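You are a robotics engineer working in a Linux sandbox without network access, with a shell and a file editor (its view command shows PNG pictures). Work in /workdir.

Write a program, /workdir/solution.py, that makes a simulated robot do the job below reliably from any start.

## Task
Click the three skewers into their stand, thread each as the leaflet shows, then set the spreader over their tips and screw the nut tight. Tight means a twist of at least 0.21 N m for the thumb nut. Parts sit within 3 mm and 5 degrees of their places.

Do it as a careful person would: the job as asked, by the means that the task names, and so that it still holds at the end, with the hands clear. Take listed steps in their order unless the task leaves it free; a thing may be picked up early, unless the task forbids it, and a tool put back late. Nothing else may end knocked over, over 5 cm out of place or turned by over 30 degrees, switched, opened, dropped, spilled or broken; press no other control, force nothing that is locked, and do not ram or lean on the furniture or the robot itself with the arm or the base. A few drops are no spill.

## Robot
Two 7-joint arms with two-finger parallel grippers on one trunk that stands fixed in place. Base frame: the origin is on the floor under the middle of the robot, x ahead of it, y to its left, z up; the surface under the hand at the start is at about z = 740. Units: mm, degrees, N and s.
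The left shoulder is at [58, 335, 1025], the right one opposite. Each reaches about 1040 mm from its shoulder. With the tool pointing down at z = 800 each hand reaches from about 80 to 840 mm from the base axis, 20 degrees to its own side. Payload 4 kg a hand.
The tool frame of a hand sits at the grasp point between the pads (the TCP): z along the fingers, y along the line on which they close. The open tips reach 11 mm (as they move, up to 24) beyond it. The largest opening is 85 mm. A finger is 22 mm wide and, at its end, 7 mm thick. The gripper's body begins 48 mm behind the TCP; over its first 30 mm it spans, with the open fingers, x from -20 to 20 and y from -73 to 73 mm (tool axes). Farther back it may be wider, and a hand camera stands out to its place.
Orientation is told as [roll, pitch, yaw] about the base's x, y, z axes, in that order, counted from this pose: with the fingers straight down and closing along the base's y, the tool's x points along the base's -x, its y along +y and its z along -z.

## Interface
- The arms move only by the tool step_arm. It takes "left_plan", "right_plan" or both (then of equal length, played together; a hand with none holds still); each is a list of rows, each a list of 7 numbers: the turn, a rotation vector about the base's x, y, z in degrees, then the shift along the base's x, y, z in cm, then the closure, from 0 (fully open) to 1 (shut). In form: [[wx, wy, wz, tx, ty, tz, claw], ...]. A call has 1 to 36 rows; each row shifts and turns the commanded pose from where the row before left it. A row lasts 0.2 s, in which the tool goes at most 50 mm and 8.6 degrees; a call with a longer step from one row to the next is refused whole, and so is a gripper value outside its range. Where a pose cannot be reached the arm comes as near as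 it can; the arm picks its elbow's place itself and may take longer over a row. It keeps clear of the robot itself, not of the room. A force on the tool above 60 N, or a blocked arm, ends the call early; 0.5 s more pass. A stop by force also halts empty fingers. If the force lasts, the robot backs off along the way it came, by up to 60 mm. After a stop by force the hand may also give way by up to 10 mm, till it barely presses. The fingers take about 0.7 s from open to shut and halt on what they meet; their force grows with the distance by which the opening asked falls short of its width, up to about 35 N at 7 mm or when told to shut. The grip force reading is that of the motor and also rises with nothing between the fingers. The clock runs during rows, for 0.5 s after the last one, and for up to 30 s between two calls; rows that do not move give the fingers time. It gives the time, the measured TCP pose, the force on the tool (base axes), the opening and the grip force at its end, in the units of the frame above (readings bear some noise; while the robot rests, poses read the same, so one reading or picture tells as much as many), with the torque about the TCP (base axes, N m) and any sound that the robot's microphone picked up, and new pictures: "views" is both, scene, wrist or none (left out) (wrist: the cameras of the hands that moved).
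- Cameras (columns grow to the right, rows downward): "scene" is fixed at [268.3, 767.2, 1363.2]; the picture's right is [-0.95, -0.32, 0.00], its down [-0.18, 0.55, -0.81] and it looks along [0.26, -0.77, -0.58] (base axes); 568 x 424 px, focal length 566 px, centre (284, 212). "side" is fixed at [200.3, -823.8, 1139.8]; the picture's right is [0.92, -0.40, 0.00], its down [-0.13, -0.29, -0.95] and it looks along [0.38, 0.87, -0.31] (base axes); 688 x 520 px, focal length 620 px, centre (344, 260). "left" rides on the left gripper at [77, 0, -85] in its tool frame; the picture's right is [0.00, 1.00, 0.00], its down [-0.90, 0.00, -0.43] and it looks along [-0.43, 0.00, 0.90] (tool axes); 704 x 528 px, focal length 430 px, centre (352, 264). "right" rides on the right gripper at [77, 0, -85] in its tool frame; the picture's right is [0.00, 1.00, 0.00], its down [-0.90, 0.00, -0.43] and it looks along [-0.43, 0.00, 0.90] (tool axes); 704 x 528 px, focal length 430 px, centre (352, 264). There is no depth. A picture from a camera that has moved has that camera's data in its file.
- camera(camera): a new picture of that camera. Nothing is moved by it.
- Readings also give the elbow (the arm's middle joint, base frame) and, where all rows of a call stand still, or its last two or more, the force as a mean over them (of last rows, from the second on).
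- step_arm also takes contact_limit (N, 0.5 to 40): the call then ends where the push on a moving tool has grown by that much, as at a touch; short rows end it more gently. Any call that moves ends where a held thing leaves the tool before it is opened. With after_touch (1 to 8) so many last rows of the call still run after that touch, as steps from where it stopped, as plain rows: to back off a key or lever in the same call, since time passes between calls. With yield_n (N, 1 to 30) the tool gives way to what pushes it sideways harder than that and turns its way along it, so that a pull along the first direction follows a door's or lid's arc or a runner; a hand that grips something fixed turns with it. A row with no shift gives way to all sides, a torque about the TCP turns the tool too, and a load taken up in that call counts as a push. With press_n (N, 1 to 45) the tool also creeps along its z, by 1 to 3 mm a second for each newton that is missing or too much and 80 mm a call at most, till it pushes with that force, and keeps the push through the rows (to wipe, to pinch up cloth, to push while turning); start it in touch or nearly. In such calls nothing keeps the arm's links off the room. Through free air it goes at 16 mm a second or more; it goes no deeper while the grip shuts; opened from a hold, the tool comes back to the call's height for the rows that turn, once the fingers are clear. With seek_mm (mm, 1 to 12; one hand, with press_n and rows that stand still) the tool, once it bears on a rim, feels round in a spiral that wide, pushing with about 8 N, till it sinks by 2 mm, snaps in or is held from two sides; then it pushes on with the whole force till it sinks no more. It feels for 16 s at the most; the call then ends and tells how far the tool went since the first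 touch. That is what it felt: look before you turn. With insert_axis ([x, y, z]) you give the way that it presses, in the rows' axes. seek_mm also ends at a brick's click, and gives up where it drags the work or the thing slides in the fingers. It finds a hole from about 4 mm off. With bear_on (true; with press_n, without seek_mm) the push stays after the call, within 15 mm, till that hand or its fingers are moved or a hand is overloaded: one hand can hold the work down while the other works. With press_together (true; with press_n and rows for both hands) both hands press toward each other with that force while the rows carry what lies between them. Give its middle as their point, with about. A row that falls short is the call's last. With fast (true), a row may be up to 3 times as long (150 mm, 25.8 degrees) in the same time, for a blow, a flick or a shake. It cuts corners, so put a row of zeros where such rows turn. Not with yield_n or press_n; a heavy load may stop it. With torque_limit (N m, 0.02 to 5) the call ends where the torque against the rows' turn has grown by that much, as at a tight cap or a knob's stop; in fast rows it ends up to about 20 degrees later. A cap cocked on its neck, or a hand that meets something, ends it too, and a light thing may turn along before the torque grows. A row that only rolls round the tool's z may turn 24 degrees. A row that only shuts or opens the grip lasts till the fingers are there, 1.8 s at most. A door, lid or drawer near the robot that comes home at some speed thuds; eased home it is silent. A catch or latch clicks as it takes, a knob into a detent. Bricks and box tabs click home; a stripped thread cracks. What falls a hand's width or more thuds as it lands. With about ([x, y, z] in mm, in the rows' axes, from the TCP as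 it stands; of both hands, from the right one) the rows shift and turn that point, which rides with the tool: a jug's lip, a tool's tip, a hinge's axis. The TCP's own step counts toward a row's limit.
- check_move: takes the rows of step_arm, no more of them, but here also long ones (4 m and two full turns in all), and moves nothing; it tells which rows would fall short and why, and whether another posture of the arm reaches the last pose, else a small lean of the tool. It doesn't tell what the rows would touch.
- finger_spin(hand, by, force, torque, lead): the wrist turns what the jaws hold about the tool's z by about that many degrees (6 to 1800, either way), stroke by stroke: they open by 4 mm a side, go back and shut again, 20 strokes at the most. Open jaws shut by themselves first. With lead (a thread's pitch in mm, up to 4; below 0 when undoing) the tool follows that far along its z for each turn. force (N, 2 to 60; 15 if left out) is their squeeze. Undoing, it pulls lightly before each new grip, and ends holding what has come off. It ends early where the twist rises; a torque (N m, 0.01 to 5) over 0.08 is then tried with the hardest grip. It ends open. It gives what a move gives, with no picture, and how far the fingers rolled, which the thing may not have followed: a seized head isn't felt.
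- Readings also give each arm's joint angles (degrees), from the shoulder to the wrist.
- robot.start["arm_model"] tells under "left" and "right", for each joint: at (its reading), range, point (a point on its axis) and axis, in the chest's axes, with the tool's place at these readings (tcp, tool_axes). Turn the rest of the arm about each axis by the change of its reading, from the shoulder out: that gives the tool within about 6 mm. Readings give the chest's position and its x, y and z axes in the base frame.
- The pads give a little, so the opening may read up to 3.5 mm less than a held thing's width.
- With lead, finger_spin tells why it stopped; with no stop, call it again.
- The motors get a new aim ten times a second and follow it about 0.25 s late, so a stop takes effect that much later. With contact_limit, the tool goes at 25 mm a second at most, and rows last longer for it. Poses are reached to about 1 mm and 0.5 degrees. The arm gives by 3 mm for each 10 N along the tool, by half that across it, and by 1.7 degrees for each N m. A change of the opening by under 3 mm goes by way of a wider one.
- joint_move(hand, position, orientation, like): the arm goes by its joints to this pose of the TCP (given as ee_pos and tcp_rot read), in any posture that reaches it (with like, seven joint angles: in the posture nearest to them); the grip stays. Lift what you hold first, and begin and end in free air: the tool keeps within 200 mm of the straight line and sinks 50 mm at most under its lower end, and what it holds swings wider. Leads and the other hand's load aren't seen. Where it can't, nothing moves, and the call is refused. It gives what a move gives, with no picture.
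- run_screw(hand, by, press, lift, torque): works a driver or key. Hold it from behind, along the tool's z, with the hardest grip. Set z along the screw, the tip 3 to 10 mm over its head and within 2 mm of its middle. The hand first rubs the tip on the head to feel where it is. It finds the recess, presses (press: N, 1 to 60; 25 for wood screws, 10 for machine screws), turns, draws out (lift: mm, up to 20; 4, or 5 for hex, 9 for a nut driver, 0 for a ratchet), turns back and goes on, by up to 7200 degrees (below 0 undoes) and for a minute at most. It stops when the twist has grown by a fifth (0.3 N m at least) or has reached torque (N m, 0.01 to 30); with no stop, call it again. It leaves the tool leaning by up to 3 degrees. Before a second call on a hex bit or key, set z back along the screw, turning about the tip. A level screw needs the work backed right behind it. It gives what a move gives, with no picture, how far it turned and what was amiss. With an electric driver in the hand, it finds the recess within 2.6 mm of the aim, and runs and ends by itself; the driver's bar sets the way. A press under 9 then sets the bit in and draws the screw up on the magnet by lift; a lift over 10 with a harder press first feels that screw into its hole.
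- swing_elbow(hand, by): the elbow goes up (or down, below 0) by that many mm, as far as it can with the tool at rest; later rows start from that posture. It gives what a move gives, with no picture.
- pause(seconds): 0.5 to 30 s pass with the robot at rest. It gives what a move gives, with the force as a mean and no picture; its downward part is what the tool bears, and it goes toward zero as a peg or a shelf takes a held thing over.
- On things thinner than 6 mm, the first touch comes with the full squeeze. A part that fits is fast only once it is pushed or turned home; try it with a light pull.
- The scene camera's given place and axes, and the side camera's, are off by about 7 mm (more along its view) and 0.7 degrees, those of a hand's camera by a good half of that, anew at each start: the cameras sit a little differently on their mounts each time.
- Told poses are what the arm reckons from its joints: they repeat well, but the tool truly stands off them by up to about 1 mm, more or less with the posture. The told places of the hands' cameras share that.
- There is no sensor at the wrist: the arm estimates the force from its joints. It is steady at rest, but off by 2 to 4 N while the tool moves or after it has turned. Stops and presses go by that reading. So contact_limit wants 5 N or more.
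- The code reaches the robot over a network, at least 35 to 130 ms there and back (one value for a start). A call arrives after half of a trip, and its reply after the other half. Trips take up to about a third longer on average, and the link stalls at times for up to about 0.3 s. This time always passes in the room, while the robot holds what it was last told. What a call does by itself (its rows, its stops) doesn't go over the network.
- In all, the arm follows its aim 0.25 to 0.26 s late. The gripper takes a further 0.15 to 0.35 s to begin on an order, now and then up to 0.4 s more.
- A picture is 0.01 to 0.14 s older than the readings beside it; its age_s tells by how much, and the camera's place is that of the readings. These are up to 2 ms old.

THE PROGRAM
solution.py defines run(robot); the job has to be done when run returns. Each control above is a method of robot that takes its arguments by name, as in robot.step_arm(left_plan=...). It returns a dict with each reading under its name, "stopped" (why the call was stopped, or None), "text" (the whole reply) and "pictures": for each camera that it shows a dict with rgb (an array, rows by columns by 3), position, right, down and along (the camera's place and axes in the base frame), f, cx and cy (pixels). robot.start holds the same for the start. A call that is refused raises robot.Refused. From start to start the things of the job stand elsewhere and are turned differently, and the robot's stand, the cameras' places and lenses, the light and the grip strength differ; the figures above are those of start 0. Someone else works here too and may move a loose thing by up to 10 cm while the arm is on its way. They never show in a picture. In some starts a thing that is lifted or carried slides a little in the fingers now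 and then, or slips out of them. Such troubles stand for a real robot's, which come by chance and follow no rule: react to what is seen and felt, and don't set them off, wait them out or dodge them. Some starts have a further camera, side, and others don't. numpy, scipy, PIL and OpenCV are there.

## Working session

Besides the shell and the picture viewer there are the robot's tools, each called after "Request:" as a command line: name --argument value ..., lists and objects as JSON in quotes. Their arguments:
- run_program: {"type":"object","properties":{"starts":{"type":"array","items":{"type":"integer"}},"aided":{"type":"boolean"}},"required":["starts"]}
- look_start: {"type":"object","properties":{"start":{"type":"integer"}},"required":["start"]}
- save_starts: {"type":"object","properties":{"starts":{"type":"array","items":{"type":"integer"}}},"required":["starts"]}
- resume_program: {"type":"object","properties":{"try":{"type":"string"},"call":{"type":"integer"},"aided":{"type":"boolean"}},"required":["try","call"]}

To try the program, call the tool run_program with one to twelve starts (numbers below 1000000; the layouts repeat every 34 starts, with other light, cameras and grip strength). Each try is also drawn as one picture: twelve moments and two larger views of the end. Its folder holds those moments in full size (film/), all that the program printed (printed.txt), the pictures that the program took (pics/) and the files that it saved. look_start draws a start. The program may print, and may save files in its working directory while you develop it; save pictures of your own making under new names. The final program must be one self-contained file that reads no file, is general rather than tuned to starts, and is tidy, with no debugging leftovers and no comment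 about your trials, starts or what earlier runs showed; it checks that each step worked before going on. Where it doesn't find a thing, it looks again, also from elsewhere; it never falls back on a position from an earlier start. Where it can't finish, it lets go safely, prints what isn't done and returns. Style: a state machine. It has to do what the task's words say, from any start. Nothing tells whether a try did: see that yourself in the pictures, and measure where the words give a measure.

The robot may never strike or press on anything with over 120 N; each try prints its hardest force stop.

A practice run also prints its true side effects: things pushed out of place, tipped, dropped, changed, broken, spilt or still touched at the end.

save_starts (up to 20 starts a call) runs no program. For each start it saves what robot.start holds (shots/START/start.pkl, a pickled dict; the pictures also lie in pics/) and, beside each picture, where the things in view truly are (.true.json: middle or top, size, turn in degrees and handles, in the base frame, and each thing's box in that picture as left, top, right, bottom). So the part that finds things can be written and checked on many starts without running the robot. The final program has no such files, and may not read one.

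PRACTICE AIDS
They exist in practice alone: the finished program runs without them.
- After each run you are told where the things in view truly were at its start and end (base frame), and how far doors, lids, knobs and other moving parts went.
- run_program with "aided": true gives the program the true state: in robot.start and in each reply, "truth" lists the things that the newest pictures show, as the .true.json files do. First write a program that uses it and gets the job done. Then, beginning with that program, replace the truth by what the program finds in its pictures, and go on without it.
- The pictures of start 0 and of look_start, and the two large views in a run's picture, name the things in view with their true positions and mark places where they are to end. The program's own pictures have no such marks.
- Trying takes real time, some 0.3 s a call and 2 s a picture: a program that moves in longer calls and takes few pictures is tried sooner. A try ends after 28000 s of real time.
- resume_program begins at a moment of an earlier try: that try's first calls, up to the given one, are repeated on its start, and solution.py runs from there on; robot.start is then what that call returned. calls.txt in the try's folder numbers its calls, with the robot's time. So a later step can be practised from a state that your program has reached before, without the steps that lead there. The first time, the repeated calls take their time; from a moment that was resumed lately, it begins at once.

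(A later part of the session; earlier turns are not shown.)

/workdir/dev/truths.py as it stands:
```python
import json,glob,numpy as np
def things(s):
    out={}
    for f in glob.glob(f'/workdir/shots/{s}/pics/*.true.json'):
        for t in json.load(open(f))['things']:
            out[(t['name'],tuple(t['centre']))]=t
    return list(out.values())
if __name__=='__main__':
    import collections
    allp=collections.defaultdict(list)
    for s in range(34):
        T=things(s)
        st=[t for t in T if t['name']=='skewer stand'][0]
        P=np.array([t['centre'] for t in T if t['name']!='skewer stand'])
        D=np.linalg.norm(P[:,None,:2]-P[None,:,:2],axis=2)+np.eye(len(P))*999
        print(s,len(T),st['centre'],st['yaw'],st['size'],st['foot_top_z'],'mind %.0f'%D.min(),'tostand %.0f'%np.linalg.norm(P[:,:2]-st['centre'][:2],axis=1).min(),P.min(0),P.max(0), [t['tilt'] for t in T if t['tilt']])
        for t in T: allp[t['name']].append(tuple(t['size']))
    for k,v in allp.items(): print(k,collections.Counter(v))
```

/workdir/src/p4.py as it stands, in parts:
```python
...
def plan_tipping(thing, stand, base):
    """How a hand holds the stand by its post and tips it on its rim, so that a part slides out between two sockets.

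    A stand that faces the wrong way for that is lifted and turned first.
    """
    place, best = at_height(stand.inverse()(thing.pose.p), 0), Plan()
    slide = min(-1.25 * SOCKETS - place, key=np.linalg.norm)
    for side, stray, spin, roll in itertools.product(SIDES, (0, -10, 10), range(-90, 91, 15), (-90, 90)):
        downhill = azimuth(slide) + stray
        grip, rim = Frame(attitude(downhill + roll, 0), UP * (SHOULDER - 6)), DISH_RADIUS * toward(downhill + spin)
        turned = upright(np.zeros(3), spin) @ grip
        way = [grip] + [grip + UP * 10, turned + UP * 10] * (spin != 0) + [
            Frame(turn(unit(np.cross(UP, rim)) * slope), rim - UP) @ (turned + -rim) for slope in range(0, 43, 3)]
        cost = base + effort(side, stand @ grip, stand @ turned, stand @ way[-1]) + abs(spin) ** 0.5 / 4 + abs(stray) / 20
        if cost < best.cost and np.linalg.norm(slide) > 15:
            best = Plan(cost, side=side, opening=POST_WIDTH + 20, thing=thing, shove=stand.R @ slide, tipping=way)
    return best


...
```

```bash
cd /workdir; sed -n 1,400p src/p3.py
```

```text
# ---------------------------------------------------------------- the parts

AROUND = np.arange(0.0, 360.0, 10.0)
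SOCKETS = 52 * toward(np.array([0.0, 120.0, 240.0]))    # in the frame of the stand, and of the spreader
SOCKET_TOP, SOCKET_FLOOR, SHOULDER, STUD_TOP = 28.0, 7.5, 128.0, 155.0
DISH_RADIUS, DISH_FLOOR, POST_WIDTH = 85.0, 8.0, 13.0
SKEWER_LENGTH, SKEWER_POINT = 129.0, 13.0
SKEWER_TIP = SOCKET_FLOOR + SKEWER_LENGTH
SKEWER_ENDS = np.array([-UP, UP]) * SKEWER_LENGTH / 2
BLOCK_HOLES = np.array([[-42.0, 0, 14], [0, 0, 14], [42, 0, 14]])
BLOCK_DEPTH = 24.0


def body(section, profile):
    """Vertices of a solid: the section's radii, drawn in by each (inset, height) of the profile."""
    radii = np.broadcast_to(section, AROUND.shape)
    return np.vstack([(radii - inset)[:, None] * toward(AROUND) + UP * z for inset, z in profile])


def rounded(height, radius):
    return [(radius * (1 - np.cos(a)), side * (height / 2 - radius + radius * np.sin(a)))
            for a in np.radians([0, 20, 40, 65, 90]) for side in (1, -1)]


def squircle(half):
    return half / (abs(toward(AROUND)) ** 4.8).sum(1) ** (1 / 4.8)


def facing(curve, eye):
    """A level loop drawn on a part's top, moved to its underside when the eye is there."""
    points, tangents = curve
    return (points, tangents) if eye[2] > 0 else (points * [1, 1, -1], -tangents)


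def solid_outline(vertices, cue, mouth_height):
    """The silhouette of a convex part with two like faces, and the mouth of its hole."""
    mouth = loop(circle(UP * mouth_height, 3.85, 16)[0][::-1])

    def outline(eye):
        rim = silhouette(vertices * [1, 1, np.copysign(1, eye[2])], eye)
        return [join([rim] + [facing(mouth, eye)] * int(abs(unit(eye)[2]) > 0.4), cue)]
    return outline


def flanks(foot, radius, low, high, eye, count):
    """Both edges of an upright round rod between two heights."""
    side = radius * unit(np.cross(UP, eye - foot))
    return [line(foot + side + low * UP, foot + side + high * UP, count),
            line(foot - side + high * UP, foot - side + low * UP, count)]


def shaft_outline(low, high):
    """The stretch of a skewer between two heights over its middle."""
    return lambda eye: [join(flanks(np.zeros(3), 2.5, low, high, eye, 36), "any")]


def shrimp_outline(eye):
    """The shrimp is a flattened tube, curled round its hole and tapering from head to tail."""
    rays = unit(eye / SHRIMP_SQUASH - SHRIMP_SPINE)
    out = SHRIMP_GIRTH * unit(np.cross(np.gradient(SHRIMP_SPINE, axis=0), rays))
    onward, arc = np.cross(rays, out), np.radians([[25], [50], [75]])
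    head, tail = (SHRIMP_SPINE[i] + out[i] * np.cos(arc) + stretch * onward[i] * np.sin(arc)
                  for i, stretch in ((0, -0.9), (-1, 1.0)))
    back = np.vstack([head[::-1], SHRIMP_SPINE + out, tail]) * SHRIMP_SQUASH
    belly = (SHRIMP_SPINE - out)[-6:3:-2] * SHRIMP_SQUASH
    return [(curve, unit(np.gradient(curve, axis=0)), cue) for curve, cue in ((back, "red"), (belly, "any"))]


def nut_outline(eye):
    rings = ((8, 13.7), (8, 4.2)) if eye[2] > 0 else ((-2.8, 14.5), (-8, 9), (-8, 4.2))
    collar = flanks(np.zeros(3), 9, -7.7, -5.5, eye, 8) if abs(unit(eye)[2]) < 0.35 else []
    return [(*silhouette(KNURL, eye, 40), "yellow"), join([circle(UP * z, r, 28) for z, r in rings] + collar, "any")]


def block_outline(eye):
    return [(*silhouette(BLOCK_BODY, eye, 40), "any"), (*silhouette(BLOCK_BODY[1::2], eye, 40), "any"),
            join([circle(hole, 3.2, 10) for hole in BLOCK_HOLES], "dark")]


def spreader_outline(eye):
    hub, level = (UP * 7.5, UP * -3.7) if eye[2] > 0 else (UP * -7.5, UP * -7.3)
    curves = [circle(hub, 11.0), circle(hub, 4.15, 12)]
    for ring, out in zip(SOCKETS, unit(SOCKETS)):
        side = 4.3 * np.cross(UP, out)
        rim = circle(ring + level, 8.5)
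        clear = (rim[0] - ring) @ out > -6
        curves += [(rim[0][clear], rim[1][clear]), circle(ring + level, 3.3, 10),
                   line(18 * out - side + level, 42 * out - side + level, 8),
                   line(42 * out + side + level, 18 * out + side + level, 8)]
    return [join(curves, "any")]


def stand_outline(done, dressed=False):
    """The stand after these steps: dish, post, bare sockets and skewers; if dressed, the topmost parts too."""
    tops = {step.socket: step for step in done if step.kind is not SKEWER}
    bare = [join([circle(SOCKETS[i] + UP * SOCKET_TOP, 9.3)], "bright") for i in range(3) if i not in tops]

    def outline(eye):
        rods = flanks(np.zeros(3), 6.5, 30, SHOULDER - 3, eye, 12)
        for i in (step.socket for step in done if step.kind is SKEWER):
            covered = tops[i].seat.p[2] + tops[i].kind.height / 2 if i in tops else SOCKET_TOP
            rods += flanks(SOCKETS[i], 2.5, covered + 2, SKEWER_TIP - SKEWER_POINT, eye, 10)
        parts = [(top.seat(points), tangents @ top.seat.R.T, cue) for top in tops.values() if dressed
                 for points, tangents, cue in top.kind.outline(top.seat.inverse()(eye))]
        return [(*silhouette(DISH, eye, 140), "dark"), join(rods, "dark")] + bare + parts
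    return outline


@dataclass(eq=False)
class Kind:
    """A kind of loose part, described about its middle with its hole along z."""
    name: str
    width: float    # between the pads
    height: float
    period: float    # the turn about z after which it looks the same; 0 for a round part
    shape: np.ndarray
    outline: object
    colour: object = None    # tells from (light, red, yellow) where the part may be
    mark: tuple = (11, 26)    # radius of its coloured patch, and of a ring that is clear of that colour
    mark_at: tuple = (0, 0, 0)
    bites: tuple = ()    # how far the pads may reach below its middle, best first


DISH = np.vstack([circle(UP * z, DISH_RADIUS, 120)[0] for z in (0.5, 14)])
STAND_PARTS = [body(6.5, [(0, 6), (0, SHOULDER)]), body(4, [(0, SHOULDER), (0, STUD_TOP)])] + [
    body(9.5, [(0, 6), (0, SOCKET_TOP)]) + socket for socket in SOCKETS]
BLOCK_BODY = np.array(list(itertools.product((-62, 62), (-24, 24), (-14, 14))), float)
SAUSAGE_BODY = body(16.1, rounded(21, 2.7))
PEPPER_BODY = body(squircle(15.7), rounded(10, 1.8))
ONION_SKIN = body(squircle(14.3), [(0, 5)])
TOMATO_BODY = body(14.4, [(4.2 * (z / 12) ** 2 + 0.4 * (z / 12) ** 4, z) for z in range(-12, 13, 2)])
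SHRIMP_GIRTH, SHRIMP_CURL = (np.interp(np.linspace(0, 5, 36), range(6), knots)[:, None] for knots in (
    (8.5, 8.5, 8.2, 7.7, 6.5, 3.8), (12.6, 13.2, 12.3, 11.8, 10.8, 10.5)))
SHRIMP_SQUASH = np.array([1, 1, 0.765])
SHRIMP_SPINE = SHRIMP_CURL * toward(np.linspace(-4, 295.5, 36)) + UP * (SHRIMP_GIRTH - 8.25)
SHRIMP_BODY = body(np.interp(AROUND, (0, 56, 176, 236, 300, 320, 345), (21, 21.7, 19.5, 17.3, 14, 15, 21)), rounded(13, 5))
KNURL = body(14.4, [(0, 6.5), (0, -2.8)])
SPREADER_BODY = np.vstack([np.r_[body(12, [(0, 7.5)]), body(8.5, [(0, -7.5)]) + ring] for ring in SOCKETS])
SPREADER_ARMS = [np.array(list(itertools.product(range(18, 37, 3), (-4.3, 4.3), (-7.5, -3.5)))) @ turn(UP * a) for a in (0, 120, 240)]

SAUSAGE = Kind("sausage", 33.5, 21, 0, SAUSAGE_BODY, solid_outline(SAUSAGE_BODY, "red", 9.4),
               lambda l, r, y: (r > 0.07) & (r < 0.5) & (y < 0.14) & (y > -0.02), mark_at=(0, 0, 10), bites=(8.5, 6, 3.5))
PEPPER = Kind("pepper", 32, 10, 90, PEPPER_BODY, solid_outline(PEPPER_BODY, "green", 3.8),
              lambda l, r, y: (r < -0.05) & (r < -y), bites=(4.6, 3.2, 1.8, 0))
SHRIMP = Kind("shrimp", 40, 13, 360, SHRIMP_BODY, shrimp_outline,
              lambda l, r, y: (r > 0.15) & (r < 0.85) & (y > 0.2), (4.5, 24), (2.5, -8.5, 0), bites=(7.1, 5.7, 4.4, 3))
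ONION = Kind("onion", 30, 13, 90, body(squircle(15), rounded(13, 2)), solid_outline(ONION_SKIN, "red", 5),
             lambda l, r, y: (r > 0.1) & (y < -0.03), mark_at=(0, 0, 5), bites=(5.6, 4, 2.5, 1))
TOMATO = Kind("tomato", 28.4, 24, 0, TOMATO_BODY, solid_outline(TOMATO_BODY, "red", 12.1),
              lambda l, r, y: (r > 0.75) & (y > 0.1), bites=(9, 7, 5))
NUT = Kind("nut", 28.9, 16, 0, body(14.3, [(0, 8), (0, -8)]), nut_outline,
           lambda l, r, y: (y > 0.4) & (r > -0.9 * y) & (r < 0.15), mark_at=(0, 0, 4), bites=(6.5, 5, 3.5, 1.5))
SPREADER = Kind("spreader", 24, 15, 120, SPREADER_BODY, spreader_outline,
                lambda l, r, y: (abs(r) < 0.08) & (y < 0.12), (10, 28), (0, 0, 7), bites=(2, 0.5))
BLOCK = Kind("block", 44, 28, 180, BLOCK_BODY, block_outline,
             lambda l, r, y: (r > 0.03) & (r < 0.25) & (y > 0.2), (45, 85))
SKEWER = Kind("skewer", 4.8, SKEWER_LENGTH, 0, body(2.5, [(0, z) for z in np.linspace(-64.5, 64.5, 9)]),
              shaft_outline(-44, 46))
LAYERS = (SAUSAGE, PEPPER, SHRIMP, ONION, TOMATO)    # the leaflet's order, from the bottom up


@dataclass(eq=False)
class Thing:
    kind: Kind
    pose: Frame
    merit: float = 1.0

    @property
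    def vertices(self):
        return self.pose(self.kind.shape)

    @property
    def convex_parts(self):
        return np.split(self.vertices, 3 if self.kind is SPREADER else 1)

    @property
    def rise(self):
        """How far the top lies over the middle."""
        return self.vertices[:, 2].max() - self.pose.p[2]

    @property
    def doubt(self):
        """The cost of going for a part that was not seen clearly."""
        return 100 * max(0, 0.7 - self.merit)

    def overlaps(self, other):
        return apart(self.pose.p, other.pose.p) < 20


@dataclass(eq=False)
class Step:
    kind: Kind
    seat: Frame    # where the part is to end, in the frame of the stand
    socket: int = None

    def is_met_by(self, pose):
        askew = wrap(pose.yaw - self.seat.yaw, self.kind.period) if self.kind is SPREADER else 0
        return abs(pose.p[2] - self.seat.p[2]) < 4 and abs(askew) < 4.5


def list_steps():
    steps = [Step(SKEWER, upright(SOCKETS[i] + UP * (SKEWER_TIP - SKEWER_LENGTH / 2)), i) for i in range(3)]
    level = SOCKET_TOP
    for kind in LAYERS:
        steps += [Step(kind, upright(SOCKETS[i] + UP * (level + kind.height / 2), 120 * i - 90), i) for i in range(3)]
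        level += kind.height
    return steps + [Step(SPREADER, upright(UP * (SHOULDER + SPREADER.height / 2))),
                    Step(NUT, upright(UP * (SHOULDER + SPREADER.height + NUT.height / 2)))]


STEPS = list_steps()


# ---------------------------------------------------------------- finding things on the table

CELL = 1.5
CORNER = np.array([180.0, -620.0])
GRID = np.dstack([*np.meshgrid(np.arange(CORNER[0], 1040, CELL), np.arange(CORNER[1], 620, CELL), indexing="ij")])
GRID = np.dstack([GRID, np.full(GRID.shape[:2], TABLE)])
BOARD = 6.0


def cells(points):
    index = np.rint((np.asarray(points)[..., :2] - CORNER) / CELL).astype(int)
    return index[..., 0].clip(0, GRID.shape[0] - 1), index[..., 1].clip(0, GRID.shape[1] - 1)


def disc(radius, hollow=0.0):
    span = np.arange(-int(radius / CELL), int(radius / CELL) + 1) * CELL
    distance = np.hypot(*np.meshgrid(span, span))
    return np.uint8((distance <= radius) & (distance >= hollow))


def bar(angle, radius, hollow=0.0):
    """The cells of a disc that lie on the line through its middle at this azimuth."""
    cover = disc(radius, hollow)
    offsets = np.indices(cover.shape).transpose(1, 2, 0) - len(cover) // 2
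    return cover * (abs(offsets @ toward(angle + 90)[:2]) <= 0.5)


def share(mask, kernel):
    return cv2.filter2D(np.float32(mask), -1, np.float32(kernel / kernel.sum()))


def regions(mask, opening, least_area):
    """Contours of the mask's large patches, once everything thinner than the opening is gone."""
    mask = cv2.morphologyEx(np.uint8(mask), cv2.MORPH_OPEN, disc(opening / 2))
    contours = cv2.findContours(mask, cv2.RETR_EXTERNAL, cv2.CHAIN_APPROX_NONE)[0]
    return [c for c in contours if cv2.contourArea(c) * CELL ** 2 > least_area]


def filled(polygon):
    return cv2.fillPoly(np.zeros(GRID.shape[:2], np.uint8), [np.int32(np.rint(polygon))], 1) > 0


def mosaic(views):
    """The table from above as (light, red, yellow), and where it was seen."""
    total, weights = 0, 1e-30
    for view in views:
        ground = GRID + UP * BOARD
        burnt = view.sample(view.project(ground), view.rgb).max(2) > 247
        nearness = np.exp(-np.linalg.norm(GRID[..., :2] - view.eye[:2], axis=2) / 40)
        weight = (view.shows(ground) * nearness * np.where(burnt, 0.003, 1))[..., None]
        total, weights = total + view.colours(ground) * weight, weights + weight
    return cv2.GaussianBlur(total / weights, (0, 0), 0.7).transpose(2, 0, 1), weights[..., 0] > 1e-20


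def find_boards(views, red, yellow):
    """Corners of the cutting boards, whose wood is yellower than the table's."""
    corners = np.array([[150, 57, 0], [-150, 57, 0], [-150, -57, 0], [150, -57, 0]], float)
    edges = [join([line(a, b, 30) for a, b in zip(corners, np.roll(corners, -1, 0))], "yellow")]
    wood = (yellow > 0.15) & (yellow < 0.37) & (abs(red + 0.04) < 0.07)
    evidence = np.float32(wood * ((yellow - np.median(yellow[wood]) - 0.03) / 0.02).clip(-1, 1))[::2, ::2]
    span = np.arange(-60, 61) * 2 * CELL
    offsets = np.dstack([*np.meshgrid(span, span, indexing="ij"), np.zeros((121, 121))])
    scores = []
    for yaw in range(0, 180, 3):
        beyond = (abs(offsets @ turn(UP * yaw)) - corners[0])[..., :2].max(2)
        scores.append(share(evidence, beyond < 0) - 0.5 * share(evidence, (beyond > 0) & (beyond < 12)))
    scores, boards = np.array(scores), []
    while scores.max() > 0.4 and len(boards) < 2:
        k, i, j = np.unravel_index(scores.argmax(), scores.shape)
        start = upright(GRID[2 * i, 2 * j] + UP * BOARD, 3 * k)
        boards.append(fit(views, lambda eye: edges, start, [4, 4, 0.01, 0.01, 0.01, 2]).pose(corners))
        scores[:, (abs(start.inverse()(GRID[::2, ::2])) - 1.8 * corners[0])[..., :2].max(2) < 0] = 0
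    return boards


def within(point, radius):
    return np.linalg.norm(GRID[..., :2] - point[:2], axis=2) < radius


def fit_stand(view, done, pose):
    """The best fit of the stand about a pose and at any turn, or None."""
    for radius, fan in ((14, 20), (0, 120), (5, 10)):
        starts = [upright(pose.p + radius * (k / 18) ** 0.5 * toward(137.5 * k), pose.yaw + wrap(k * 7 / 18 * fan, fan))
                  for k in range(18)]
        found = best_fit([view], stand_outline(done, dressed=True), starts, [4, 4, 0.3, 0.02, 0.02, 3], 4)
        pose = upright(at_height(found.pose.p, TABLE), found.pose.yaw)
    return found if found.support > 0.48 and view.shows(pose(DISH)).mean() > 0.35 else None


def find_stand(views, done):
    """The fit of the stand, found by way of its dark dish; None if the views do not show it."""
    (light, red, yellow), seen = mosaic(views)
    dark = seen & (light < 0.62 * np.percentile(light[seen], 60)) & (abs(yellow) < 0.1) & (abs(red) < 0.15)
    wood = seen & (yellow > 0.13) & (abs(red) < 0.1)
    roundness = share(dark, disc(82)) - share(wood, disc(82)) - share(dark, disc(105, 90))
    dish = GRID[np.unravel_index(roundness.argmax(), seen.shape)]
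    return fit_stand(min(views, key=lambda v: apart(v.eye, dish) - 500 * v.shows(DISH + dish).mean()), done, upright(dish))


class Terrain:
    """Heights over the table of what is not handled: boards, tray, cloth, leaflets and the like."""

    def __init__(self, views, dish):
        (_, red, yellow), seen = mosaic(views)
        self.boards, self.clutter = np.zeros((2, *seen.shape), np.float32)
        self.foreign = ~seen
        for corners in find_boards(views, red, yellow):
            self.boards[filled((corners[:, 1::-1] - CORNER[::-1]) / CELL)] = BOARD
        elsewhere = seen & ~within(dish, 95)
        for contour in regions(elsewhere & (red > 0.35), 8, 4000):
            self.foreign |= filled(contour)
            self.clutter[filled(contour)] = 30
        for contour in regions(elsewhere & (yellow < 0.125) & (abs(red) < 0.06), 8, 4500):
            patch = filled(cv2.convexHull(contour))
            inside = ndimage.distance_transform_edt(patch) * CELL
            behind = GRID[..., 0] - GRID[..., 0][patch].min()
            stands_up = GRID[..., 0][patch].min() > dish[0] + 100
            self.clutter[patch] = (8 + 1.8 * behind if stands_up else np.where(inside > 12, 32, 8))[patch]
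            self.foreign |= patch
        self.place_dish(dish)

    def place_dish(self, dish):
        self.ground = np.maximum(self.boards, np.float32(DISH_FLOOR * within(dish, DISH_RADIUS)))
        rim = np.float32(14 * (within(dish, 86) & ~within(dish, 78)))
        self.heights = np.maximum.reduce([self.ground, rim, self.clutter * self.foreign])


@functools.cache
def resting_turns(kind, tumbled):
    """The ways a part may be turned: about the plumb line or, if it has tumbled, about any axis."""
    step = {SPREADER: 6, BLOCK: 5}.get(kind, 30 if tumbled else 15)
    spins = [turn(UP * yaw) for yaw in np.arange(0, kind.period or 1, step)]
    leans = (0,) if not tumbled else (0, 12, 180) if kind is SPREADER else range(0, 181 if kind in (SHRIMP, NUT) else 91, 30)
    return [turn(toward(a) * lean) @ spin for lean in leans for spin in spins
            for a in np.linspace(0, 360, 1 + int(15 * np.sin(np.radians(lean))), endpoint=False)]


def resting_poses(view, kind, point, terrain, tumbled=False):
    """The likeliest poses of a part on the ground, whose coloured patch is seen toward a point."""
    poses = []
    for R in resting_turns(kind, tumbled):
        height = TABLE + terrain.ground[cells(point)] - ((kind.shape - kind.mark_at) @ R[2]).min()
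        mark = view.eye + (point - view.eye) * (height - view.eye[2]) / (point[2] - view.eye[2])
        poses.append(Frame(R, mark - R @ kind.mark_at))
    return likeliest(view, kind.outline, poses, 16.2 if kind is BLOCK else 10.8, 5 if tumbled else 2)


def window_of(view, allowed):
    """The part of the grid round the allowed cells that a view shows."""
    inside = np.nonzero(allowed[::8, ::8] & view.shows(GRID[::8, ::8]))
    return tuple(slice(max(8 * min(i, default=0) - 60, 0), 8 * max(i, default=0) + 60) for i in inside)


def spot(view, kinds, terrain, allowed, expected=()):
    """The parts of these kinds that a view shows within the allowed cells, by their colour or where they are expected.

    Parts of the first kind are also known when they have tumbled.
    """
    window = window_of(view, allowed)
    level = GRID[window] + UP * 14
    seen, colours = view.shows(level), view.colours(level).transpose(2, 0, 1)
    things = []
    for kind in kinds:
        mask = seen & kind.colour(*colours)
        score = share(mask, disc(kind.mark[0])) - share(mask, disc(kind.mark[1] + 5, kind.mark[1]))
        score = cv2.GaussianBlur(score, (0, 0), 2)
        peaks = (score > 0.3) & (score == ndimage.maximum_filter(score, 21)) & allowed[window]
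        points = list(level[peaks][np.argsort(-score[peaks])[:12]])
        marks = (thing.pose(kind.mark_at) for thing in expected if thing.kind is kind)
        points += [m for m in marks if allowed[cells(m)] and view.shows(m) and all(apart(m, p) > 5 for p in points)]
        for point in points:
            starts = functools.partial(resting_poses, view, kind, point, terrain)
            found = best_fit([view], kind.outline, starts(), [6, 6, 0.4, 1, 1, 20], 5 if kind is BLOCK else 3)
            if found.support < 0.85 and kind is kinds[0]:
                tipped = best_fit([view], kind.outline, starts(tumbled=True), [6, 6, 1, 15, 15, 20], 3)
                tipped.support -= 0.08
                found = max(found, tipped, key=lambda f: f.support)
            if found.merit > 0.56 and found.exposure > 0.45:
                things.append(Thing(kind, found.pose, found.merit))
    return things


def tones(view, points):
    """Light, red and yellow at a grid of points, in steps that are plain to see."""
    light, red, yellow = view.colours(points).transpose(2, 0, 1)
```

```bash
cd /workdir; sed -n 401,660p src/p3.py
```

```text
    return np.dstack([np.log(light + 20) / 0.25, red / 0.2, yellow / 0.1])


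def ridge(middle, left, right):
    """From 0 to 1, how far the middle tone stands out from those to both of its sides."""
    contrast = ((middle - left) * (middle - right)).sum(2).clip(0)
    return contrast / (contrast + 0.4)


def greyness(tone):
    return (3 - abs(tone * np.float32([0, 3.3, 1.7])).max(2)).clip(0.5, 1)


def spot_fallen_skewers(view, allowed):
    """Where skewers may lie about: thin grey lines of the right length."""
    window = window_of(view, allowed)
    level, scores = GRID[window] + UP * 12, []
    tone = tones(view, level)
    weight = view.shows(level) * greyness(tone)
    for angle in range(0, 180, 3):
        step = np.int32(np.rint(6 / CELL * toward(angle + 90)[:2]))
        marks = weight * ridge(tone, np.roll(tone, step, (0, 1)), np.roll(tone, -step, (0, 1)))
        scores.append(share(marks, bar(angle, 62)) - share(marks, bar(angle, 100, 72)))
    score, angles = np.max(scores, 0), 3 * np.argmax(scores, 0)
    peaks = (score > 0.35) & (score == ndimage.maximum_filter(score, 41)) & allowed[window]
    return [Thing(SKEWER, Frame(swing(UP, toward(angle)), point), support)
            for point, angle, support in zip(level[peaks], angles[peaks], score[peaks])]


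def distinct(things):
    """Keeps the clearest sighting of each spot."""
    kept = []
    for thing in sorted(things, key=lambda t: -t.merit):
        if not any(thing.overlaps(other) for other in kept):
            kept.append(thing)
    return kept


def measure(views, thing, terrain):
    """A loose part's exact pose from close views, the last of which counts most; None if it is not there."""
    kind, pose = thing.kind, thing.pose
    uneven = np.ptp(terrain.heights[cells(pose(1.2 * kind.shape))]) > 2
    if kind is not BLOCK and (uneven or pose.lean > 5 or thing.merit < 0.8):
        starts = [pose] + [Frame(turn(toward(a) * 16) @ levelled(pose), pose.p) for a in range(0, 360, 90)]
        for view in views if pose.lean > 5 or thing.merit < 0.8 else ():
            starts += resting_poses(view, kind, pose(kind.mark_at), terrain, tumbled=True)
        pose = best_fit(views, kind.outline, starts, [5, 5, 4, 12, 12, 15], 4).pose
    if pose.lean < (3 if kind in (SPREADER, NUT) else 7 if uneven or kind is not SAUSAGE else 15):
        near = terrain.ground[cells(circle(pose.p, 5, 8)[0])]
        height = TABLE + near[abs(pose.p[2] - kind.height / 2 - TABLE - near).argmin()] + kind.height / 2
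        height = height if pose.p[2] < height + 4 else pose.p[2]
        pose = Frame(levelled(pose), at_height(pose.p, height))
    found = fit(views[-1:], kind.outline, pose, [3, 3, 0.01, 0.01, 0.01, 10], (4, 3, 2, 1, 0.6))
    return found.pose if found.support > 0.45 else None


def rod_between(foot, point):
    return Frame(swing(UP, point - foot), (foot + point) / 2)


def rod_evidence(views, middles, axes, along, beside=4.5, dark=False):
    """For each of some rods, how clearly the views show a thin grey or dark line at these distances along it."""
    points, marks = middles[:, None] + along[:, None] * axes[:, None], []
    for view in views:
        side = beside * unit(np.cross(axes, middles - view.eye))[:, None]
        middle, left, right = (tones(view, points + way * side) for way in (0, 1, -1))
        shade = (np.percentile(left[..., 0], 70) - middle[..., 0]).clip(0, 1) if dark else greyness(middle)
        marks.append(np.where(view.shows(points), shade * ridge(middle, left, right), 0.1 if dark else 0.35))
    return np.mean(marks, (0, 2))


def end_match(views, pose):
    """How well the views show a skewer's blunt foot and its tapering point near the ends of a pose."""
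    heights = np.r_[np.linspace(-64.5, -52, 10), np.linspace(53, 65.5, 10)]
    flank = np.column_stack([heights, np.interp(heights, [52, 66], [2.5, 0.5])])
    sole = np.array([[-65.7, -1.2], [-65.7, 0], [-65.7, 1.2]])
    shifts, total = np.dstack(np.mgrid[-7:7.1:0.5, -1:1.1:0.25]), 0

    def edge(view, points, step):
        plane = np.array([pose.axis, unit(np.cross(pose.axis, pose.p - view.eye))])
        points = pose.p + (shifts.reshape(-1, 1, 2) + points) @ plane
        change = np.linalg.norm(tones(view, points + step @ plane) - tones(view, points - step @ plane), axis=2)
        return np.where(view.shows(points), change / (change + 2), 0.15).reshape(*shifts.shape[:2], -1)

    for view in views:
        sides = np.sqrt(edge(view, flank, [0, 0.7]) * edge(view, flank * [1, -1], [0, 0.7]))
        foot = sides[..., :10].sum(2) + edge(view, sole, [0.7, 0]).sum(2)
        total += foot.max(1) + sides[..., 10:].sum(2).max(1)
    return total.max()


def settled(ends, terrain):
    """A rod's ends, each raised or lowered by a few mm so that it rests on the terrain."""
    shares = np.linspace([1, 0], [0, 1], 65)
    sunk = TABLE + terrain.heights[cells(shares @ ends)] + SKEWER.width / 2 - shares @ ends[:, 2]
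    lifts = np.array(list(itertools.product(np.arange(-2.5, 3.1, 0.25), repeat=2)))
    return ends + UP * lifts[(lifts.sum(1) + 10 * (sunk - lifts @ shares.T).max(1).clip(0)).argmin(), :, None]


def measure_fallen(views, guess, terrain):
    """A fallen skewer's pose, by an ever narrower search round a guess; None if there is none."""
    ends, random = guess(SKEWER_ENDS), np.random.default_rng(0)
    for spread in (16, 12, 8, 5, 3, 2, 1.2, 0.7):
        count = int(300 * spread) + 300
        ends = np.resize(ends, (count, 2, 3)) + random.normal(0, spread, (count, 2, 3)) * [1, 1, 2]
        ends[..., 2] = TABLE + abs(ends[..., 2] - TABLE)
        axes = unit(ends[:, 1] - ends[:, 0])
        middles = ends.mean(1) + axes * random.normal(0, 3, (count, 1))
        score = rod_evidence(views, middles, axes, np.linspace(-64, 64, int(60 / spread) + 20))
        best = np.argsort(-score)[:count // 60]
        ends = middles[best, None] + axes[best, None] * SKEWER_ENDS[:, 2:]
    beyond = rod_evidence(views, middles[best], axes[best], np.r_[-95:-70, 70:95])
    if score.max() < 0.5 or score.max() - beyond.mean() < 0.3:
        return None
    ends = np.median(ends, 0)
    ends = max(ends, ends[::-1], key=lambda pair: end_match(views, rod_between(*pair)))
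    return rod_between(*settled(ends, terrain))


def measure_held(view, thing):
    """A part's exact pose between the fingers, where it may have slid or swung; None if it is not seen."""
    kind, pose = thing.kind, thing.pose
    axes = axes_about(pose.axis, view.tool.R[:, 1])
    twists = range(-36, 37, 4 if kind is SPREADER else 18) if kind.period else (0,)
    starts = [Frame(turn(pose.axis * twist) @ pose.R, pose.p) for twist in twists]
    kept = best_fit([view], kind.outline, starts, [3, 1, 0.02, 0.02, 0.02, 8], 4, axes)
    starts = [Frame(turn(axes[:, 1] * pitch) @ kept.pose.R, kept.pose.p - UP * sag)
              for pitch in (0, -25, 25) for sag in (0, 6)]
    slid = best_fit([view], kind.outline, starts, [4, 1, 4, 0.02, 12, 8], 4, axes)
    found = slid if slid.support > kept.support + 0.07 else kept
    return found.pose if found.support > 0.45 else None


class Scene:
    """What is known of the table: the terrain, the stand with the steps done, and the loose parts."""

    def __init__(self, terrain, stand):
        self.terrain, self.stand = terrain, stand
        self.done, self.loose = [], []
        self.block, self.full_holes = None, {0, 1, 2}

    def skewer_in(self, hole):
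        return Thing(SKEWER, upright(self.block.pose(BLOCK_HOLES[hole]) + UP * (SKEWER_LENGTH / 2 - BLOCK_DEPTH)))

    def things(self):
        return self.loose + ([self.block, *map(self.skewer_in, self.full_holes)] if self.block else [])

    def assembly(self):
        fitted = [part for step in self.done for part in Thing(step.kind, step.seat).convex_parts]
        return [self.stand(part) for part in STAND_PARTS + fitted]

    def solids(self, but=None):
        """The vertices of every part that stands on the terrain."""
        others = [t for t in self.things() if not (but and t.kind is but.kind and apart(t.pose.p, but.pose.p) < 5)]
        return self.assembly() + [thing.vertices for thing in others]

    def in_dish(self, thing):
        return apart(thing.pose.p, self.stand.p) < DISH_RADIUS

    def holes_of(self, thing):
        """The hole of the block in which a thing stands, if there is one."""
        standing = self.block and thing.kind is SKEWER and thing.pose.lean < 25
        return {hole for hole in range(3) if standing and thing.overlaps(self.skewer_in(hole))}

    def remove(self, thing):
        self.loose = [other for other in self.loose if other is not thing]
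        self.full_holes -= self.holes_of(thing)

    def review(self, views, area):
        """Replaces what is remembered of an area by what the views show there."""
        allowed, expected, seen = area & ~self.terrain.foreign, [t for t in self.loose if t.merit > 0.68], []
        kinds = dict.fromkeys([step.kind for step in STEPS[len(self.done):] if step.kind is not SKEWER] + [BLOCK])
        for view in views:
            view.hide(*self.assembly())
            seen += spot(view, list(kinds), self.terrain, allowed, expected)
            self.loose = [t for t in self.loose if not (area[cells(t.vertices)] & view.shows(t.vertices)).all()]
        self.loose = [old for old in self.loose if not any(old.overlaps(new) for new in seen)]
        self.loose += distinct(thing for thing in seen if thing.kind is not BLOCK)
        for block in distinct(thing for thing in seen if thing.kind is BLOCK)[:1]:
            if self.block and abs(wrap(block.pose.yaw - self.block.pose.yaw)) > 90:
                block.pose = upright(block.pose.p, block.pose.yaw + 180)
            self.block = block

    def stray_skewers(self, views):
        """Notes skewers that have slipped back into the block, and gives the likeliest places of the missing ones."""
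        if len(self.done) + len(self.full_holes) >= 3:
            return []
        for view, hole in itertools.product(views, range(3) if self.block else ()):
            pose = self.skewer_in(hole).pose
            if view.shows(pose(SKEWER.shape)).mean() > 0.6 and angle_between(view.eye - pose.p, UP) > 15:
                if best_fit([view], shaft_outline(-38, 50), [pose], [2, 2, 0.01, 2, 2, 0.01], 3).support > 0.45:
                    self.full_holes.add(hole)
        for view in views:
            view.hide(*(self.skewer_in(hole).vertices for hole in self.full_holes))
        allowed = cv2.erode(np.uint8(within(self.stand.p, 380) & ~self.terrain.foreign), disc(6)) > 0
        return [lead.pose for lead in distinct(t for view in views for t in spot_fallen_skewers(view, allowed))[:2]]

    def sight_stand(self, view):
        """The stand's pose as a view shows it, or None. It is loose on the table and may have moved or turned."""
        old = self.stand
        kept = best_fit([view], stand_outline(self.done, dressed=True), [old], [4, 4, 0.3, 0.02, 0.02, 0.02])
        moved = fit_stand(view, self.done, old) or find_stand([view], self.done)
        if not moved:
            return None
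        change = wrap(moved.pose.yaw - old.yaw, 120)
        credible = moved.merit > kept.merit + 0.015 if abs(change) > 2.5 else len(self.done) <= 3
        pose = upright(moved.pose.p, old.yaw + change * credible)
        fine = fit([view], stand_outline(self.done), pose, [2, 2, 0.3, 0.02, 0.02, 0.02], (1.5, 1, 0.6))
        return upright(at_height(fine.pose.p, TABLE), pose.yaw)

    def track_stand(self, view):
        pose = self.sight_stand(view)
        if pose:
            self.stand = pose
            self.terrain.place_dish(pose.p)
        return pose is not None


def measure_skewer(views, scene, pose, tool):
    """A held skewer's pose from the other hand's views, which are tied to the stand; None if it is not seen."""
    for view in views:
        view.tool += scene.stand.p - (scene.sight_stand(view) or scene.stand).p
        view.develop()
        view.hide(*scene.assembly())
    axes, pads = axes_about(pose.axis, tool.R[:, 1]), pose.inverse()(tool([0, 0, 24]))[2]
    slides, slopes = np.mgrid[-11:11.1:0.7, -0.3:0.3:0.012].reshape(2, -1)
    ways = unit(pose.axis + np.outer(slopes, axes[:, 0]))
    middles = pose([0, 0, pads]) + np.outer(slides, axes[:, 0]) - pads * ways
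    score = rod_evidence(views, middles, ways, np.linspace(-62, pads - 14, 50), beside=3.3, dark=True)
    best = (score - abs(slides) / 160 - abs(slopes) / 4).argmax()
    start = Frame(swing(pose.axis, ways[best]) @ pose.R, middles[best])
    found = fit(views, shaft_outline(-62, pads - 14), start, [1, 0.01, 0.01, 0.01, 2, 0.01], (1.3, 1, 0.7), axes)
    return found.pose if found.support > 0.3 else None


def find_seated(view, scene, step):
    """The pose, in the stand's frame, of a step's part if the view shows it on its rod or in its socket; else None."""
    kind, stand = step.kind, scene.sight_stand(view) or scene.stand
    seat = stand @ step.seat
    yaws = np.arange(0, kind.period, 5 if kind is SPREADER else 30) if kind.period else [0]
    lifts = (0, 4, 8) if kind in (SPREADER, NUT) else (0,)
    starts = [upright(seat.p + UP * lift, seat.yaw + yaw) for yaw in yaws for lift in lifts]
    found = best_fit([view], kind.outline, starts, [1.5, 1.5, 2, 1, 1, 15], 3)
    if kind in LAYERS:
        top = found.pose(circle(UP * (kind.height / 2 - 1), 9.5, 36)[0])
        seen = found.support > 0.45 and kind.colour(*view.colours(top[None]).T).mean() > 0.05
    else:
        seen = found.support > 0.55 and -4 < found.pose.p[2] - seat.p[2] < max(lifts) + 4
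    return stand.inverse() @ found.pose if seen and apart(found.pose.p, seat.p) < 5 else None
```

```bash
cd /workdir; cat dev/fin.py; cat dev/leaf.py | head -30
```

```text
from rr import *
H={'sausage':778,'pepper':794,'shrimp':806,'onion':818,'tomato':836}
for r in runs(sys.argv[1]):
    last={};st=None
    for i,(n,k,rep) in enumerate(r.REC):
        for t in rep.get('truth') or []:
            if 'stand' in t['name']: st=t
            elif st and apart(t['centre'],st['centre'])<62 and t['centre'][2]<850:
                a=azimuth(np.array(t['centre'])-st['centre']);s=int(round((a-st['yaw']-90)/120))%3
                last[[k for k in H if k in t['name']][0],s]=(t,st)
    print(r.name,st['centre'],st['yaw'])
    for k in H:
        o=[]
        for s in range(3):
            if (k,s) in last:
                t,st=last[k,s];a=st['yaw']+90+120*s;d=np.array(t['centre'])-at_height(st['centre']+52*toward(a),H[k])
                o.append(f"r{d@toward(a):4.1f} t{d@toward(a+90):4.1f} z{d[2]:3.0f} tilt{t['tilt']:3.0f} yaw{wrap(t['yaw']-a+90,K[k].period) if K[k].period else 0:5.0f}")
        if o: print('  ',k[:4],' | '.join(o))
from geo import *
P='../runs/004_start0/pics/'
def rect(p,y0,y1,s0,s1,k):
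    ys=np.arange(y0,y1,-1/k); ss=np.arange(s1,s0,-1/k)
    Y,S=np.meshgrid(ys,ss)
    X=np.stack([801+S*0.5,Y,742+S*0.866],-1)
    uv=proj(p,X).astype(np.float32)
    return cv2.remap(p['rgb'][:,:,::-1],uv[...,0],uv[...,1],cv2.INTER_CUBIC)
a=rect(loadpic(P+'038_right'),-35,-135,0,100,6)
b=rect(loadpic(P+'040_right'),-35,-135,0,100,6)
c=rect(loadpic('../runs/003_start0/pics/007_right'),125,25,0,100,6)
cv2.imwrite('../view/a.png',np.hstack([a,b,c]))
# same leaflet everywhere?
ref=rect(loadpic(P+'053_right'),265,-165,0,300,1.2)
ref=rect(loadpic(P+'046_right'),265,-165,0,300,1.2)
sift=cv2.SIFT_create()
out=[]
from truths import things
for s in range(34):
    best=None
    st=[t for t in things(s) if t['name']=='skewer stand'][0]['centre']
    off=np.array([round((st[0]-581)/50)*50 if st[0]>560 else 0,round((st[1]-50)/50)*50,0])
    for c in('scene','side'):
        p=loadpic(f'../shots/{s}/pics/000_{c}');p['position']=p['position']-off
        im=rect(p,265,-165,0,300,1.2)
        g=lambda x:cv2.GaussianBlur(cv2.cvtColor(x,cv2.COLOR_BGR2GRAY),(0,0),2)
        sc=cv2.matchTemplate(g(im),g(ref)[30:-30,30:-30],cv2.TM_CCOEFF_NORMED).max()
        if best is None or sc>best[0]: best=(sc,im)
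    im=cv2.resize(best[1],None,fx=.58,fy=.58,interpolation=cv2.INTER_AREA);cv2.putText(im,str(s),(3,200),0,0.6,(0,0,255),2);out.append(im)
out+=[out[0]*0]*2
```

```bash
cd /workdir; cat dev/ed.py; sed -i 's/way = \[grip\] + \[grip + UP \* 10, turned + UP \* 10\]/way = [grip] + [grip + UP * 20, turned + UP * 20]/' src/p4.py; grep -n "UP \* 20" src/p4.py; awk 'length>120{print FILENAME":"FNR": "length}' src/p*.py | wc -l; awk 'length>120{print FILENAME":"FNR": "$0}' src/p*.py
```

```text
def sub(f,*pairs):
    f='/workdir/'+f;p=open(f).read()
    for a,b in pairs:
        assert p.count(a)==1,(f,a,p.count(a));p=p.replace(a,b)
    open(f,'w').write(p)
def between(f,a,b,new):
    f='/workdir/'+f;p=open(f).read();i=p.index(a);j=p.index(b,i+1) if b else len(p)
    open(f,'w').write(p[:i]+new+p[j:])
250:        way = [grip] + [grip + UP * 20, turned + UP * 20] * (spin != 0) + [
13
src/p3.py:138: SHRIMP_BODY = body(np.interp(AROUND, (0, 56, 176, 236, 300, 320, 345), (21, 21.7, 19.5, 17.3, 14, 15, 21)), rounded(13, 5))
src/p3.py:141: SPREADER_ARMS = [np.array(list(itertools.product(range(18, 37, 3), (-4.3, 4.3), (-7.5, -3.5)))) @ turn(UP * a) for a in (0, 120, 240)]
src/p3.py:144:                lambda l, r, y: (r > 0.07) & (r < 0.5) & (y < 0.14) & (y > -0.02), mark_at=(0, 0, 10), bites=(8.5, 6, 3.5))
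src/p3.py:312:     return fit_stand(min(views, key=lambda v: apart(v.eye, dish) - 500 * v.shows(DISH + dish).mean()), done, upright(dish))
src/p3.py:348:     leans = (0,) if not tumbled else (0, 12, 180) if kind is SPREADER else range(0, 181 if kind in (SHRIMP, NUT) else 91, 30)
src/p4.py:84:     place = foremost - depth if depth else ahead @ [np.clip((16 if kind is SHRIMP else 10) * down[0], -5, 5), 0, tip - 6]
src/p4.py:93:             yield risk + abs(bite) ** 0.5 / 3 + min(((tilt - 15) / 30) ** 2, 2), hold_at(SKEWER, heading, tilt, bite, depth)
src/p4.py:124:     return ((cost, thing.kind.width, stance, hold) for (cost, hold), stance in itertools.product(holds(thing.kind), stances(thing)))
src/p4.py:230:             risk = behind / 50 if behind else 3 * (thing.pose.lean > 30) + max(0, 1 + 2 * way @ unit(at_height(tool.axis, 0)))
src/p4.py:252:         cost = base + effort(side, stand @ grip, stand @ turned, stand @ way[-1]) + abs(spin) ** 0.5 / 4 + abs(stray) / 20
src/p4.py:289:         score = np.where(handy & (play > 14), np.minimum(play, 70) - np.linalg.norm(GRID - [560, 0, TABLE], axis=2) / 12, -np.inf)
src/p5.py:144:             self.note(self.robot.joint_move(hand=self.side, position=home.p.tolist(), orientation=[0, 0, 180], like=EASY_POSTURE))
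src/p6.py:328:         if apart(self.placing.tool.p, before.p) > 3 + self.visits[self.align] and self.placing.tool.lean < STEEPEST_LOOK:
```

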